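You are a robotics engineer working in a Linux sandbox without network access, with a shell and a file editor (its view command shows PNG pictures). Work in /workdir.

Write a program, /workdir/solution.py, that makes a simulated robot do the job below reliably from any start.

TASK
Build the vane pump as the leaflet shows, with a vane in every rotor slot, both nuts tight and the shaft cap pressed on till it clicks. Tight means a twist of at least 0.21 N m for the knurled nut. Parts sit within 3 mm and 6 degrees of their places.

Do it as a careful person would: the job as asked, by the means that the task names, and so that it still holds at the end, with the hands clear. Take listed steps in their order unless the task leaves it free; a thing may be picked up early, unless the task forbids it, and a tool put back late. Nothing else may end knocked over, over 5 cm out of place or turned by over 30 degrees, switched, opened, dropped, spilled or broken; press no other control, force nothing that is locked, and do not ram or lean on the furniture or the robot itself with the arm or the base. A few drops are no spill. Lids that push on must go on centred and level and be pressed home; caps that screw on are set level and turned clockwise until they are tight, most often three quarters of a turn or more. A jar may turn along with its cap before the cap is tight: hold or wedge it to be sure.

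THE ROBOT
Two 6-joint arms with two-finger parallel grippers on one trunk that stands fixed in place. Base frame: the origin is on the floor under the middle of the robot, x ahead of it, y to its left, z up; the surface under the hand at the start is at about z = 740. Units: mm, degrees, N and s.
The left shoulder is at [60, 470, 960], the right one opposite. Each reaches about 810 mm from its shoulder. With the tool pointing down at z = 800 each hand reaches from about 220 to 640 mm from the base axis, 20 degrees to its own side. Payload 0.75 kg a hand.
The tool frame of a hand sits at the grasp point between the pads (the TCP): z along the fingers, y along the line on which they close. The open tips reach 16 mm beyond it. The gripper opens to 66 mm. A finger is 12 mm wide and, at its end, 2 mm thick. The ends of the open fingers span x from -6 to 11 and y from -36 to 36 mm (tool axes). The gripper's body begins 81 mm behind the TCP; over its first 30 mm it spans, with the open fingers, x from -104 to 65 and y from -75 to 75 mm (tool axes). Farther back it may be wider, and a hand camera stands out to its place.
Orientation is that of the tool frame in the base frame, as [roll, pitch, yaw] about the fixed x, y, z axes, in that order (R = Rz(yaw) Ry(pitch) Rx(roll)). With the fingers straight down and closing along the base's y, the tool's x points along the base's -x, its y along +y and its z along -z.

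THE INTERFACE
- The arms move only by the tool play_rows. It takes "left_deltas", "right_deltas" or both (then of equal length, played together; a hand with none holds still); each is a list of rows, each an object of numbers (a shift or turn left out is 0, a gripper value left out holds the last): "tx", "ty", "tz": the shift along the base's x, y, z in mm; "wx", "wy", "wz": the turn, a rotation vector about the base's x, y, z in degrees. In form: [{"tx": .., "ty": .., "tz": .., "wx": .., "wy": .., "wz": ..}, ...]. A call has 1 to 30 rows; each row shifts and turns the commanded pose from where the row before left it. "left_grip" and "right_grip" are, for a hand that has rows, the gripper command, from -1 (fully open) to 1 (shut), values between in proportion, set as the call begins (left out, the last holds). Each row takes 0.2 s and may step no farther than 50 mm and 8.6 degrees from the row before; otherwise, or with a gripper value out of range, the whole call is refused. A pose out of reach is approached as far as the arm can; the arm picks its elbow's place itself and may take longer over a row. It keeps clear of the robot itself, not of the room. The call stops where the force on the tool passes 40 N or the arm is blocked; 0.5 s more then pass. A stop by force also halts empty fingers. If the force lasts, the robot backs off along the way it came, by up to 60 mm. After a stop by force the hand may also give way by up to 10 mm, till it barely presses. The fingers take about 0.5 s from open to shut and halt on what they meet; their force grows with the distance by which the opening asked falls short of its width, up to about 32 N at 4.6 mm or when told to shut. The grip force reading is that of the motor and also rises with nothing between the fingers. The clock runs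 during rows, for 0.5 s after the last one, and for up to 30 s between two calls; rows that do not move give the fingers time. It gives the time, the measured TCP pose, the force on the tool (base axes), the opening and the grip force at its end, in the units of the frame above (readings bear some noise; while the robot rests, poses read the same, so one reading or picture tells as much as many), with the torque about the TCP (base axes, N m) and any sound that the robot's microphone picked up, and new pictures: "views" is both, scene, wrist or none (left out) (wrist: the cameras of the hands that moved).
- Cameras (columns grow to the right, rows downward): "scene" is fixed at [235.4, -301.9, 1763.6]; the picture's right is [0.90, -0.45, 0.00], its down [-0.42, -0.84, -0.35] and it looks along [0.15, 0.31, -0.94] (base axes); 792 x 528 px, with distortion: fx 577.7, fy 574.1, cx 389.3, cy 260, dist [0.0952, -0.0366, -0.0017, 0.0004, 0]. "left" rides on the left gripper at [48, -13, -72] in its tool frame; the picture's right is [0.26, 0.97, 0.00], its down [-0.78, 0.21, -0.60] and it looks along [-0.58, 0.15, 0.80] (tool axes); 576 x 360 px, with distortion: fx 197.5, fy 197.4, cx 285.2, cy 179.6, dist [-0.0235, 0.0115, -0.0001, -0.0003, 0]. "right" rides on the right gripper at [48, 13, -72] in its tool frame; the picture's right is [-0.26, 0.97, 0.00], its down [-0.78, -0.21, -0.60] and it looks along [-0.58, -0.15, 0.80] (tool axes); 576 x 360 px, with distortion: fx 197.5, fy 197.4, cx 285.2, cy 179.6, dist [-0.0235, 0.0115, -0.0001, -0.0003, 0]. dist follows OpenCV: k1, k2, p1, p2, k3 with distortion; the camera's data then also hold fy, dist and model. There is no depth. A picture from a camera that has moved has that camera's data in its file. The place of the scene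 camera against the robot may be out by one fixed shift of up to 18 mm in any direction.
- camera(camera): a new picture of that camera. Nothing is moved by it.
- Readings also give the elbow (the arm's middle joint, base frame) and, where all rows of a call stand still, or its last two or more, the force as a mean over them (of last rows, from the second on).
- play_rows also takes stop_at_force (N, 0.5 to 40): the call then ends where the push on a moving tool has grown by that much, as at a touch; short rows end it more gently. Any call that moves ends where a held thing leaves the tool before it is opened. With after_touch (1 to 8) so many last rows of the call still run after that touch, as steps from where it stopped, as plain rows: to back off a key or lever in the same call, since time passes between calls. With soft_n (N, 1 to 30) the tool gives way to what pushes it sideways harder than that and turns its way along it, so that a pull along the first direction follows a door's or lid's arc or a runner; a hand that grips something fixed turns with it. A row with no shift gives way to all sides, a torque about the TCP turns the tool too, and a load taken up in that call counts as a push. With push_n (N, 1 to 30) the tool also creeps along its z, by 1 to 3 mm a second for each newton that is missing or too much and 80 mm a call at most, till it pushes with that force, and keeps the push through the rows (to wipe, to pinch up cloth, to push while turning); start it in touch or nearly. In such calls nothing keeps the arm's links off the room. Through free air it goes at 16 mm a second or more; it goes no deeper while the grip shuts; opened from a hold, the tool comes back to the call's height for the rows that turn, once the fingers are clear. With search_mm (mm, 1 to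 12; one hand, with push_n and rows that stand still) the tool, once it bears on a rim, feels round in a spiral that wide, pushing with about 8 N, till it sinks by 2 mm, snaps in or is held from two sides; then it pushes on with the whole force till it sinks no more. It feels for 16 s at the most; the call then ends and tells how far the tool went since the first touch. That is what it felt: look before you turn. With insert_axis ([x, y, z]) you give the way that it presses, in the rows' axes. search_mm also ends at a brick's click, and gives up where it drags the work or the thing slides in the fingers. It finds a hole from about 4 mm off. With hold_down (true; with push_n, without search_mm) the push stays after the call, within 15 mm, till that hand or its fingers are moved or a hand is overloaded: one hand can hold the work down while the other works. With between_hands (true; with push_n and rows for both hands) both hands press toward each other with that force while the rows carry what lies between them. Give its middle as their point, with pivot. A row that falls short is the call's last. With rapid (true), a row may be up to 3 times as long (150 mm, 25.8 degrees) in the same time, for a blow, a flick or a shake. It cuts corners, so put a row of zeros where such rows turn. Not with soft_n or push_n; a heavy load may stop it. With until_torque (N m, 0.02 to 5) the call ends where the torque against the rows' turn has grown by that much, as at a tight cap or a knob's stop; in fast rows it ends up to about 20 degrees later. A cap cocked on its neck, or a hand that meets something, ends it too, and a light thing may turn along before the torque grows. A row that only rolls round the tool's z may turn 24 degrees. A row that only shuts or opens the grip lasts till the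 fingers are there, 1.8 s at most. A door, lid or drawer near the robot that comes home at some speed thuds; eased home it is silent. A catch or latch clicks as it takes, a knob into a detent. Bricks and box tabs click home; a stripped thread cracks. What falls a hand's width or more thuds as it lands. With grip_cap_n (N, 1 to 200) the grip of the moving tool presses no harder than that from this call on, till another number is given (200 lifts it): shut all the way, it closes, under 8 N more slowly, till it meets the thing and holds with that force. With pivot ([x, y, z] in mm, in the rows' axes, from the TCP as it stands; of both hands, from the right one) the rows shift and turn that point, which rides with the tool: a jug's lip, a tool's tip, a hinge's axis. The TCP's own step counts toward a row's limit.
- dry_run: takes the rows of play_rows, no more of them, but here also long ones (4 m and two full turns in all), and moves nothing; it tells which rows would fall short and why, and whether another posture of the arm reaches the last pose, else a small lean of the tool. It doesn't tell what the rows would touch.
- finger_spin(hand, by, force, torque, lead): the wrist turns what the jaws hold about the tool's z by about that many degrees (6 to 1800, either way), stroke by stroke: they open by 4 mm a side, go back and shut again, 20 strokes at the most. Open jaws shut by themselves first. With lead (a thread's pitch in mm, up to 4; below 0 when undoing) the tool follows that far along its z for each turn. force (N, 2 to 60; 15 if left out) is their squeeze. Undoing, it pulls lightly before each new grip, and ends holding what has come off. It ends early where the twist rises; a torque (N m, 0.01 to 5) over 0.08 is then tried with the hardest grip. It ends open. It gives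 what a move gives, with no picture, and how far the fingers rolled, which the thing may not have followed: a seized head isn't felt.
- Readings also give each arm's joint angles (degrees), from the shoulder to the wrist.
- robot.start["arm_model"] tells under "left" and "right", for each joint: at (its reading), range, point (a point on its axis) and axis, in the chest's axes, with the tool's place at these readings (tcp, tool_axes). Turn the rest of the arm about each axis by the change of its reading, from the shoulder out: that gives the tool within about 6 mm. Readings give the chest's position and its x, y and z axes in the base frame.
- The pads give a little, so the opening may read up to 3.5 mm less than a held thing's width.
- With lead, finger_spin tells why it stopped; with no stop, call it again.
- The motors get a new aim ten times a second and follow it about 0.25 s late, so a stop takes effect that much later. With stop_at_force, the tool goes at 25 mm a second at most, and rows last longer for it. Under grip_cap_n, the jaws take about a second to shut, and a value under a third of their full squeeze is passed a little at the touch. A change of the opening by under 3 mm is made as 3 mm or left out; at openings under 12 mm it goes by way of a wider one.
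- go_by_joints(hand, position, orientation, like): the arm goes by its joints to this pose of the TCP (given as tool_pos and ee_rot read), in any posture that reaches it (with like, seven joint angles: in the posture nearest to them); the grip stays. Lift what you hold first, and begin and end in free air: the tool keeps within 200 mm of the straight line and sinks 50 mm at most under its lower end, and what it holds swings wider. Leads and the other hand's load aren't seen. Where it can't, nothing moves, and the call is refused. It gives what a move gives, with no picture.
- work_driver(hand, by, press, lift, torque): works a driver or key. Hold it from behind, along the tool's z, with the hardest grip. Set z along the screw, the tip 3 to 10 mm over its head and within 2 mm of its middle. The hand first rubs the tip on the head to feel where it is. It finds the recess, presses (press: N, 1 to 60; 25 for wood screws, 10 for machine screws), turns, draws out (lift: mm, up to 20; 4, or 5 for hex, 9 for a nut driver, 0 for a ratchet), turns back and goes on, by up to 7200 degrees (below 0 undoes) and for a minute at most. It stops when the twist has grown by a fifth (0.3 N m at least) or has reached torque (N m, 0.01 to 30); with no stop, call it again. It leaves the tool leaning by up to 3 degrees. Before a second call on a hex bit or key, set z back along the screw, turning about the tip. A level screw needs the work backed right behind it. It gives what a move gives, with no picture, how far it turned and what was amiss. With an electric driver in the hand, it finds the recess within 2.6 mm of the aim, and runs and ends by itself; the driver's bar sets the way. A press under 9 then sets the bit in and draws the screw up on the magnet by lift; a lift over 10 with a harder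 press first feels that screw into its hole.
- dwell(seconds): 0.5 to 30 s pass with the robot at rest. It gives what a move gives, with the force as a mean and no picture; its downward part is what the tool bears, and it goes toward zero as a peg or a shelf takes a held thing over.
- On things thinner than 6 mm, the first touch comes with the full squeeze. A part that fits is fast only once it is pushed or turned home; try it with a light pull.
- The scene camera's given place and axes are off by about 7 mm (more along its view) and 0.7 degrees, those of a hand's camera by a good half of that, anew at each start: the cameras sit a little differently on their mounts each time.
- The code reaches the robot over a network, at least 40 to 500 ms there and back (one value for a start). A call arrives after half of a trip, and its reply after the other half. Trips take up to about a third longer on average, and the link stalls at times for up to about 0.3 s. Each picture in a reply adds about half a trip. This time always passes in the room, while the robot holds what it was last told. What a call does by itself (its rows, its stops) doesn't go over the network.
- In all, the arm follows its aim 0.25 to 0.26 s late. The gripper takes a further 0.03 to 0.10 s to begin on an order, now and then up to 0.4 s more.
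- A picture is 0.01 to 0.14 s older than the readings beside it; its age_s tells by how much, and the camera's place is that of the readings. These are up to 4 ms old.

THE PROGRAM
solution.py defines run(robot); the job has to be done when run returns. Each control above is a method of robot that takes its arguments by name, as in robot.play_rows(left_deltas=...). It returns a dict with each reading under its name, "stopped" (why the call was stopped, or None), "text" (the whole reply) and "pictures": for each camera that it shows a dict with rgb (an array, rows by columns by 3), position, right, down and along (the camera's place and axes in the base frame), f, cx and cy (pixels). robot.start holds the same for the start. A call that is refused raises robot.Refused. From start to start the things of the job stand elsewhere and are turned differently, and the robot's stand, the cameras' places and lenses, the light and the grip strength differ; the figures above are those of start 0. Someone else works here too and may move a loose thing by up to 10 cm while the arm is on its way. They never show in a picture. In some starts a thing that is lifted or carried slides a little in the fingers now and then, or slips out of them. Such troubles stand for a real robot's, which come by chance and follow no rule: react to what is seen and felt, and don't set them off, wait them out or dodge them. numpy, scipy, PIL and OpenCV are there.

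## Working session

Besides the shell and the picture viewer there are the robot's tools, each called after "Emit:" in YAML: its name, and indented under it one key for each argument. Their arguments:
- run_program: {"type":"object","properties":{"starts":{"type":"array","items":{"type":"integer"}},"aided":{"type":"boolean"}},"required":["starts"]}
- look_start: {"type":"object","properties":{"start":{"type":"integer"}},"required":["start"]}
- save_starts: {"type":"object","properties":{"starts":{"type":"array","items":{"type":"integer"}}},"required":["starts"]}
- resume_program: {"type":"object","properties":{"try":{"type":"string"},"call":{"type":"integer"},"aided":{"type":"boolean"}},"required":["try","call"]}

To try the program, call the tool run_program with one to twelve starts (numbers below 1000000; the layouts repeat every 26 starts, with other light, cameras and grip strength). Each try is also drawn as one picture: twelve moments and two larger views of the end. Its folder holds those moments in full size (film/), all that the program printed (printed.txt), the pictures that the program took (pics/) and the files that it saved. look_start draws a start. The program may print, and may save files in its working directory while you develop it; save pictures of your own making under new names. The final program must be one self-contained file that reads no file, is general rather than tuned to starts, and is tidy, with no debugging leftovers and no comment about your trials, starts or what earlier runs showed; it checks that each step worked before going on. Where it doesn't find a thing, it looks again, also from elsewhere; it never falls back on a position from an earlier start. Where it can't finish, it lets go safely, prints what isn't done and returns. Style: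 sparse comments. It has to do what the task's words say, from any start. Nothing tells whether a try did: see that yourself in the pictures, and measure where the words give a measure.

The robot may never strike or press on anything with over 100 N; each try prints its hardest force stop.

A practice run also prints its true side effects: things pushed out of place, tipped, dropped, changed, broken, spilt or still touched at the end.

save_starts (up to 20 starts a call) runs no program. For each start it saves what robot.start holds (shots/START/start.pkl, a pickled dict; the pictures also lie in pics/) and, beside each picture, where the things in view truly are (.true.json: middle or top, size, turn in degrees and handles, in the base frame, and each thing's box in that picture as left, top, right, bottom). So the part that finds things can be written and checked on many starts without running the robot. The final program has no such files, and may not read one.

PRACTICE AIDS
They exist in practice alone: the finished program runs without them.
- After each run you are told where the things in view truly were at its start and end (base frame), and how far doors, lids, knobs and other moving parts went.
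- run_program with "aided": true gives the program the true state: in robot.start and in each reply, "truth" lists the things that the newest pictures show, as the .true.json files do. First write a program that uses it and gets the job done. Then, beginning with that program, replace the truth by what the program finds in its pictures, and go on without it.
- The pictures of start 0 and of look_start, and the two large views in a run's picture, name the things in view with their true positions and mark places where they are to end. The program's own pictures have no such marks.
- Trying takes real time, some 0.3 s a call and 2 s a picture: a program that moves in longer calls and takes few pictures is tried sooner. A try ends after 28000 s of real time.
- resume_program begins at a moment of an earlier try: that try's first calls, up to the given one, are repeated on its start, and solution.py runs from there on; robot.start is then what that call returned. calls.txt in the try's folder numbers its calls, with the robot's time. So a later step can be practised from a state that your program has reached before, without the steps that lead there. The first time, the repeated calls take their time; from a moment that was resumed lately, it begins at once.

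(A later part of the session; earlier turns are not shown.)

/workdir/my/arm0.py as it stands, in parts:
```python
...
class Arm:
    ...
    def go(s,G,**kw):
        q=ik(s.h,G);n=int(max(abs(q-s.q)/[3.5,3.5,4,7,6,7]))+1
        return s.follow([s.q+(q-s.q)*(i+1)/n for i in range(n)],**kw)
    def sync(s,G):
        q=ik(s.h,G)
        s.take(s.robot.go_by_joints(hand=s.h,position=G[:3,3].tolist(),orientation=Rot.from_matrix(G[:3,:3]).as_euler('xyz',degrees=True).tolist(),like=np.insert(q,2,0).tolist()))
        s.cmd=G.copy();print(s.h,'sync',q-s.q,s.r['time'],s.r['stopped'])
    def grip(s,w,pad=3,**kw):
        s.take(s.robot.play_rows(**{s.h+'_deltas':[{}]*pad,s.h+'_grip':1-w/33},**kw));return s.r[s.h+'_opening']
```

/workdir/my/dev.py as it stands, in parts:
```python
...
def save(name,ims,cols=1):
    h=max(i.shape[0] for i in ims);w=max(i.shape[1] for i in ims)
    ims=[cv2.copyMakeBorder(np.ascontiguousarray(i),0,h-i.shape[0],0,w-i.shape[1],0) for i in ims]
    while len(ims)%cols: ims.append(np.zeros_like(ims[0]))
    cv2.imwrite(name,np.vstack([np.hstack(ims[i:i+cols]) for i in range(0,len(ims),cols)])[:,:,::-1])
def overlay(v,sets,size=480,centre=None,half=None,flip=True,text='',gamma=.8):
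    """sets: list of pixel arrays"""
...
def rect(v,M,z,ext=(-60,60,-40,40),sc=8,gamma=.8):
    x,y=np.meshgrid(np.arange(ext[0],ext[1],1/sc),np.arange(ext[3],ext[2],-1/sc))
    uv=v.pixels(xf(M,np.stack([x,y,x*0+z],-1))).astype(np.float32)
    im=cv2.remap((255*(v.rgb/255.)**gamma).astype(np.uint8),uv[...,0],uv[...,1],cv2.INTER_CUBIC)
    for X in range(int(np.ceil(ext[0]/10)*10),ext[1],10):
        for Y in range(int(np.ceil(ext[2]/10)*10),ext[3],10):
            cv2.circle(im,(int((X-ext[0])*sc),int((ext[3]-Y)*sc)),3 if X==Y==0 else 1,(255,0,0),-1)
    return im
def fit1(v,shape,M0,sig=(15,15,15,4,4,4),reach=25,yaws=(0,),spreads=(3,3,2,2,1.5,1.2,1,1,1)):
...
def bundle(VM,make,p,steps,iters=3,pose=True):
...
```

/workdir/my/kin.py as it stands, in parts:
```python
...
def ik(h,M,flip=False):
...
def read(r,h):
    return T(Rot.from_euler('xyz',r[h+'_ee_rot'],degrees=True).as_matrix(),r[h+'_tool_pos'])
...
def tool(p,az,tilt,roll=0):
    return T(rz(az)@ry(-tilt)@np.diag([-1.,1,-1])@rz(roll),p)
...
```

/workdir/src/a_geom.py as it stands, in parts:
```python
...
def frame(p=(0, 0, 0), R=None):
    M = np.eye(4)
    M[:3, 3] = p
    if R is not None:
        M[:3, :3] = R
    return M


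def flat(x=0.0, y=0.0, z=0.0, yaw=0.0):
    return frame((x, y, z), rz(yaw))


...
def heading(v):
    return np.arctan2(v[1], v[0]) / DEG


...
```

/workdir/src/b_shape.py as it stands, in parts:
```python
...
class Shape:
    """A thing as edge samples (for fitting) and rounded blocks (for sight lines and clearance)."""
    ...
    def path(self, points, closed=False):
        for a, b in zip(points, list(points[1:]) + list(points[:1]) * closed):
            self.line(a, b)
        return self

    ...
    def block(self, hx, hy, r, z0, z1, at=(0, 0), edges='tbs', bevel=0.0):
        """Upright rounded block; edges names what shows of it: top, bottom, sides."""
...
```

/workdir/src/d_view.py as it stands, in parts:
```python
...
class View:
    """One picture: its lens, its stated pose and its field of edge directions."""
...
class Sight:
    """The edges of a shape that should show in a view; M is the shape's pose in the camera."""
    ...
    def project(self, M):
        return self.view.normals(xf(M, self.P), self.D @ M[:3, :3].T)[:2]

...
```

View /workdir/my/a.png

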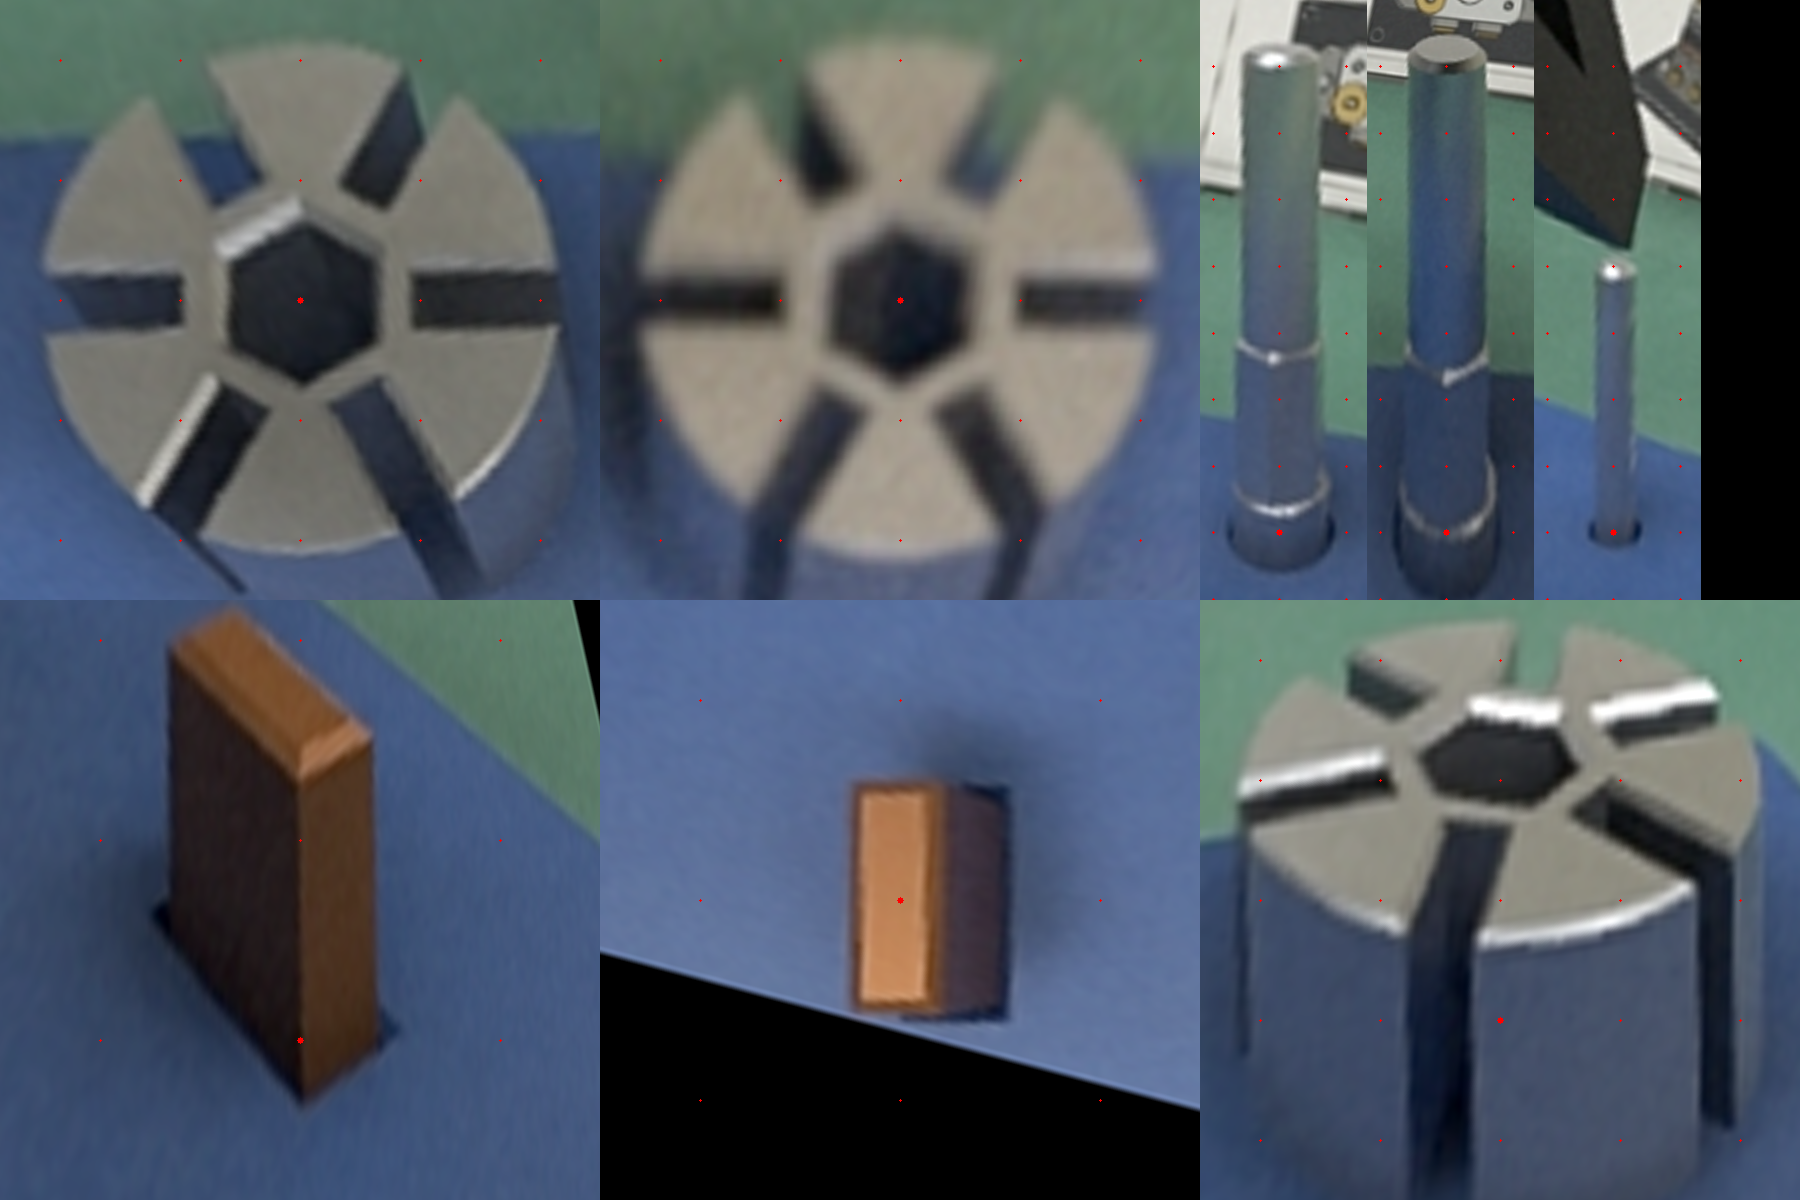

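```bash
cd /workdir; rm my/a.png; cat > my/t.py <<'E'
exec(open('/workdir/my/dev.py').read())
S8=pickle.load(open('runs/008_start11/shots.pkl','rb'));S9=pickle.load(open('runs/009_start11/shots.pkl','rb'))
def side(v,M,ext,sc):
    e=inv(M)[:3,3];return rect(v,M@frame(R=rz(heading(e)+90)@rx(90)),0,ext,sc)
def holes(s,z,sr,dr):
    for k in (1,-1): s.arc((35*k,13*k),sr,z).arc((-35*k,13*k),dr,z)
    return s
def cover(t=12,br=15,h=19,cr=6.3,sr=4.3,dr=3.3,r=15,bev=1):
    return holes(Shape().block(48,29,r,0,t,bevel=bev),t,sr,dr).rod(br,t,h).arc((0,0),cr,h)
def get(L,T,sh,**k):
    VM=[]
    for p in L:
        v=View(p);sc,M,s=fit1(v,sh,inv(v.pose)@T,sig=(10,10,10,3,3,4),reach=35,yaws=(-4,0,4),spreads=(3,3,2,2,1.5,1.2,1,1,1));VM.append((v,M))
    return VM
ov=lambda VM,sh:[overlay(v,[Sight(v,sh,M,most=900).project(M)[0]],size=380) for v,M in VM]
VM=get([S9[23][2],S9[24][2],S8[8][2],S8[12][2]],flat(618,164,740,155),cover())
p=bundle(VM,cover,dict(t=12,br=15,h=19,cr=6.3,sr=4.3,dr=3.3,r=15,bev=1),dict(t=.7,br=.7,h=.5,cr=.4,sr=.3,dr=.3,r=.5,bev=.3))
ims=ov(VM,cover(**p))+[side(*VM[1],(-47,48,-30,50),4)]
def nut(hz=13,nr=8,hr=4):
    return Shape().rod(14,hz,22,bevel=.5).rod(nr,0,hz,edges='bs').arc((0,0),hr,22)
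VM=get([S8[6][2],S8[7][2],S8[10][2],S9[22][2]],flat(378,93,740),nut())
p=bundle(VM,nut,dict(hz=13,nr=8,hr=4),dict(hz=.7,nr=.5,hr=.3),pose=False)
ims+=ov(VM,nut(**p))+[side(*VM[2],(-19,19,-8,30),10)]
def plate(t,cr,sr,dr,r,px,py,pr,bev):
    s=holes(Shape().block(48,29,r,0,t,bevel=bev),t,sr,dr).arc((0,0),cr,t)
    for a in (1,-1):
        for b in (1,-1): s.arc((a*px,b*py),pr,t)
    return s
p0=dict(t=8,cr=7.3,sr=4.3,dr=3.3,r=15,px=15,py=9,pr=2.5,bev=.3)
for L,T in (([2,3],flat(456,337,758,-88)),([4,5],flat(560,340,758,-88))):
    VM=get([S8[i][2] for i in L],T,plate(**p0));p=bundle(VM,plate,dict(p0),dict(cr=.3,sr=.3,dr=.3,r=.5,px=.4,py=.4,pr=.2,bev=.2),iters=2);ims+=ov(VM[:1],plate(**p))
    if L[0]==2: rack=rect(*VM[0],-8,(-220,70,-70,190),1.3)
def ring(a,b,sr,dr,r,bev): return holes(Shape().block(48,29,r,0,22,bevel=bev),22,sr,dr).arc((0,0),a,22,r2=b)
p0=dict(a=26,b=22.3,sr=4.3,dr=3.3,r=15,bev=.3);VM=get([S8[i][2] for i in (0,1,12)],flat(332,258,740,8),ring(**p0));p=bundle(VM,ring,p0,dict(a=.3,b=.3,sr=.3,dr=.3,r=.5,bev=.2),iters=2)
ims+=ov(VM[:1],ring(**p))+[rack,rect(*VM[0],22,(-38,38,-38,38),5)]
save('my/a.png',ims,5)
E
python my/t.py
```

```text
0.675 {'t': 12.7, 'br': 14.3, 'h': 18.0, 'cr': 6.3, 'sr': 4.0, 'dr': 2.7, 'r': 14.5, 'bev': 1.9}
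0.7 {'t': 12.7, 'br': 14.3, 'h': 18.0, 'cr': 5.83, 'sr': 4.0, 'dr': 2.88, 'r': 15.09, 'bev': 1.55}
0.699 {'t': 12.7, 'br': 14.3, 'h': 18.21, 'cr': 5.83, 'sr': 4.0, 'dr': 2.88, 'r': 15.3, 'bev': 1.55}
0.691 {'hz': 10.9, 'nr': 8.0, 'hr': 4.0}
0.697 {'hz': 10.08, 'nr': 8.0, 'hr': 4.0}
0.703 {'hz': 9.79, 'nr': 8.0, 'hr': 4.12}
0.681 {'t': 8, 'cr': 7.6, 'sr': 4.9, 'dr': 3.0, 'r': 15.0, 'px': 15.0, 'py': 8.6, 'pr': 2.3, 'bev': 0.5}
0.723 {'t': 8, 'cr': 7.6, 'sr': 4.55, 'dr': 3.18, 'r': 15.88, 'px': 15.0, 'py': 8.84, 'pr': 2.18, 'bev': 0.5}
0.618 {'t': 8, 'cr': 6.4, 'sr': 4.6, 'dr': 3.3, 'r': 15.5, 'px': 15.0, 'py': 9.0, 'pr': 2.1, 'bev': 0.3}
0.624 {'t': 8, 'cr': 6.58, 'sr': 4.6, 'dr': 3.48, 'r': 15.5, 'px': 15.0, 'py': 8.76, 'pr': 2.1, 'bev': 0.3}
0.727 {'a': 26.0, 'b': 22.9, 'sr': 4.0, 'dr': 3.3, 'r': 15.5, 'bev': 0.3}
0.735 {'a': 25.82, 'b': 23.08, 'sr': 3.82, 'dr': 3.3, 'r': 15.5, 'bev': 0.3}
```

View /workdir/my/a.png

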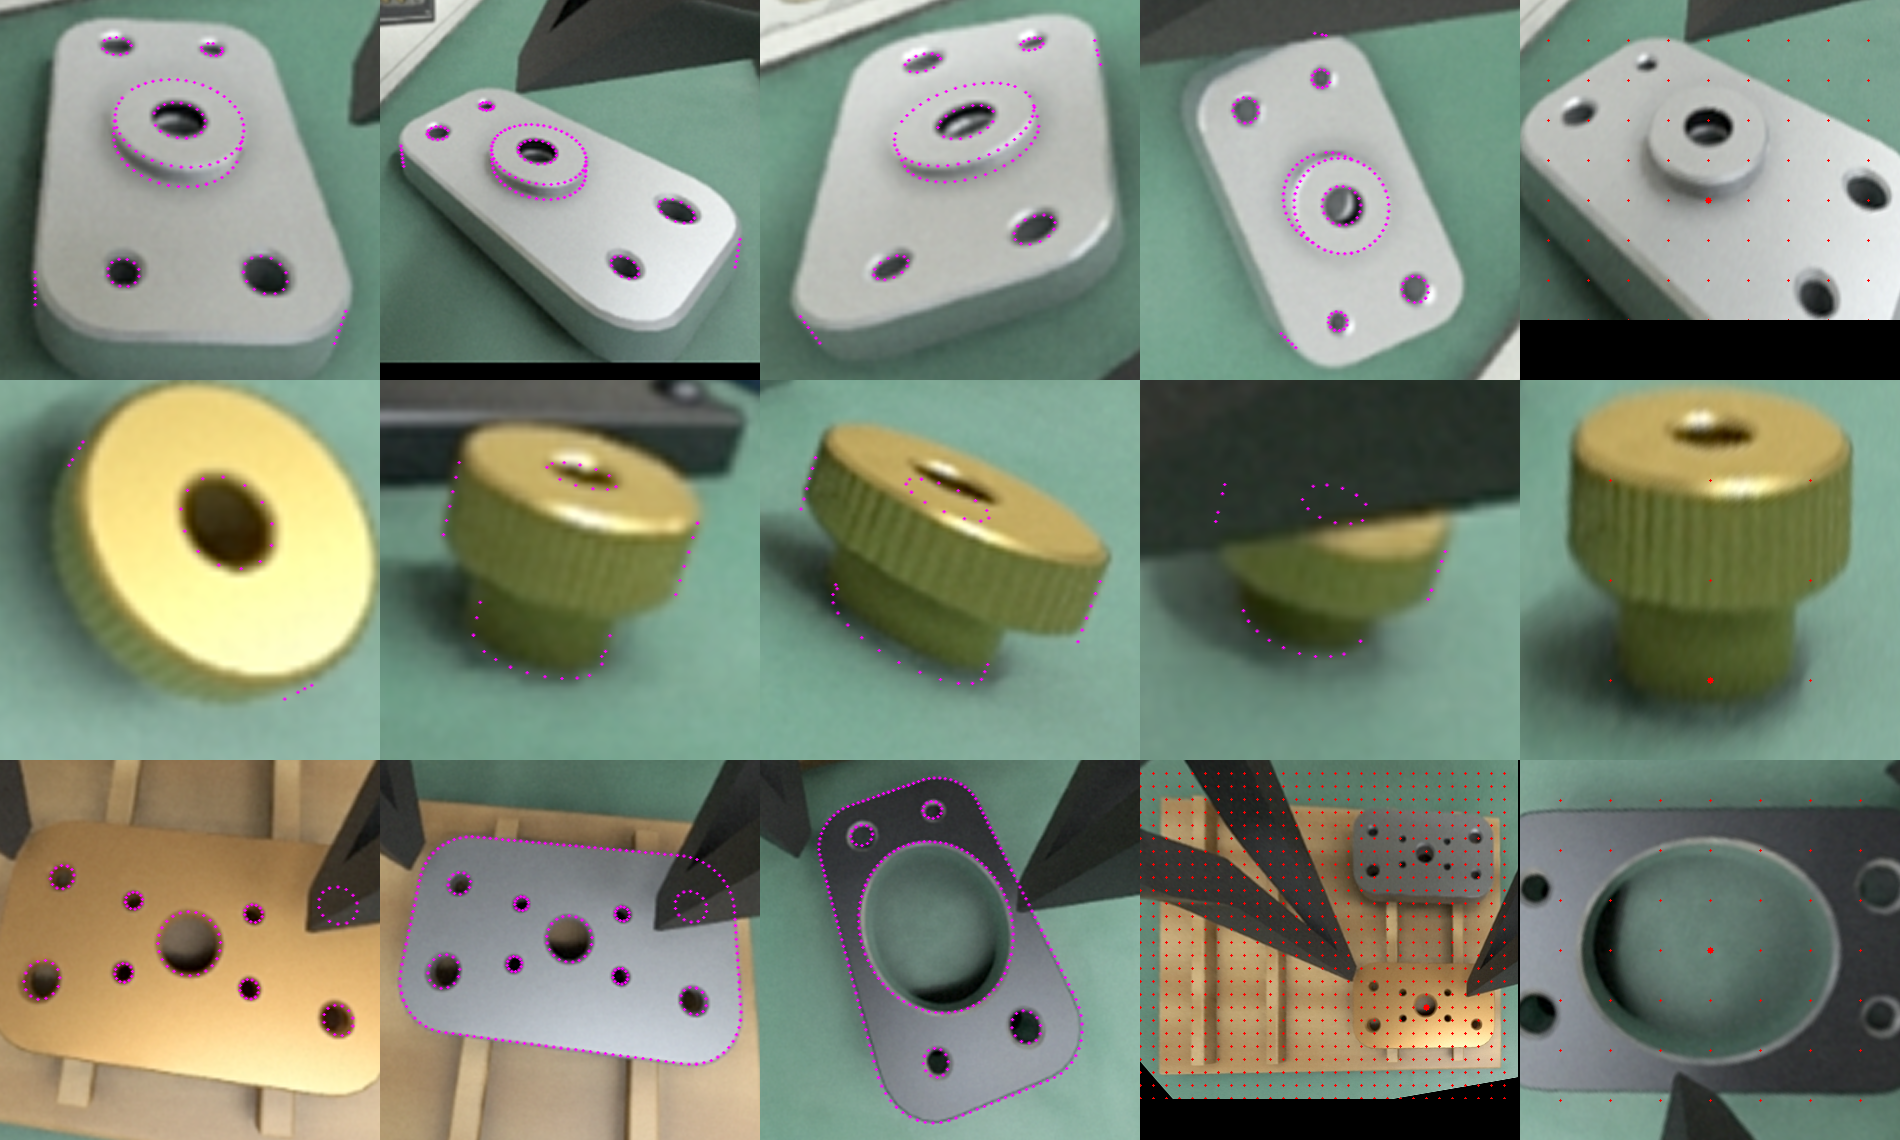

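```bash
cd /workdir
cat > solution.py <<'E'
import sys, pickle, time
sys.path.insert(0,'/workdir/my')
from arm0 import *
def run(robot):
    a=Arm(robot,'right');b=Arm(robot,'left')
    shots=[]
    def snap(tag,cam):
        r=robot.camera(camera=cam)
        shots.append((tag,cam,r['pictures'][cam],{k:v for k,v in r.items() if k!='pictures'}))
    import io,contextlib
    with contextlib.redirect_stdout(io.StringIO()):
        a.sync(tool([250,-620,1000],-35,-10));b.sync(tool([250,620,1000],35,-10))
    snap('park','scene')
    snap('park','right');snap('park','left')
    a.go(tool([400,-260,1000],30,-5));b.go(tool([400,260,1000],-30,-5))
    snap('over','right');snap('over','left')
    a.grip(20);b.grip(20)
    snap('shut','right');snap('shut','left')
    pickle.dump((shots,a.log,b.log),open('shots.pkl','wb'))
E
python - <<'E'
import sys;sys.path.insert(0,'/workdir/my')
from kin import *
import pickle
print(ik('right',tool([250,-620,1000],-35,-10)),ik('right',tool([400,-260,1000],30,-5)))
P=np.array([[pickle.load(open(f'/workdir/shots/{s}/start.pkl','rb'))[h+'_tool_pos'] for h in ('left','right')] for s in range(26)]);print(P.min(0),P.max(0))
E
```

```text
[-37.87786748 -14.09602199 117.33527698  -0.50033814  86.74851108
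  -2.80583878] [31.63039453 11.87837469 86.22326265  0.14228792 86.89635828  1.61648991]
[[ 262.8   12.2 1002.6]
 [ 264.4 -732.3 1004.4]] [[ 359.7  217.1 1101.4]
 [ 405.6  -99.8 1125.2]]
```

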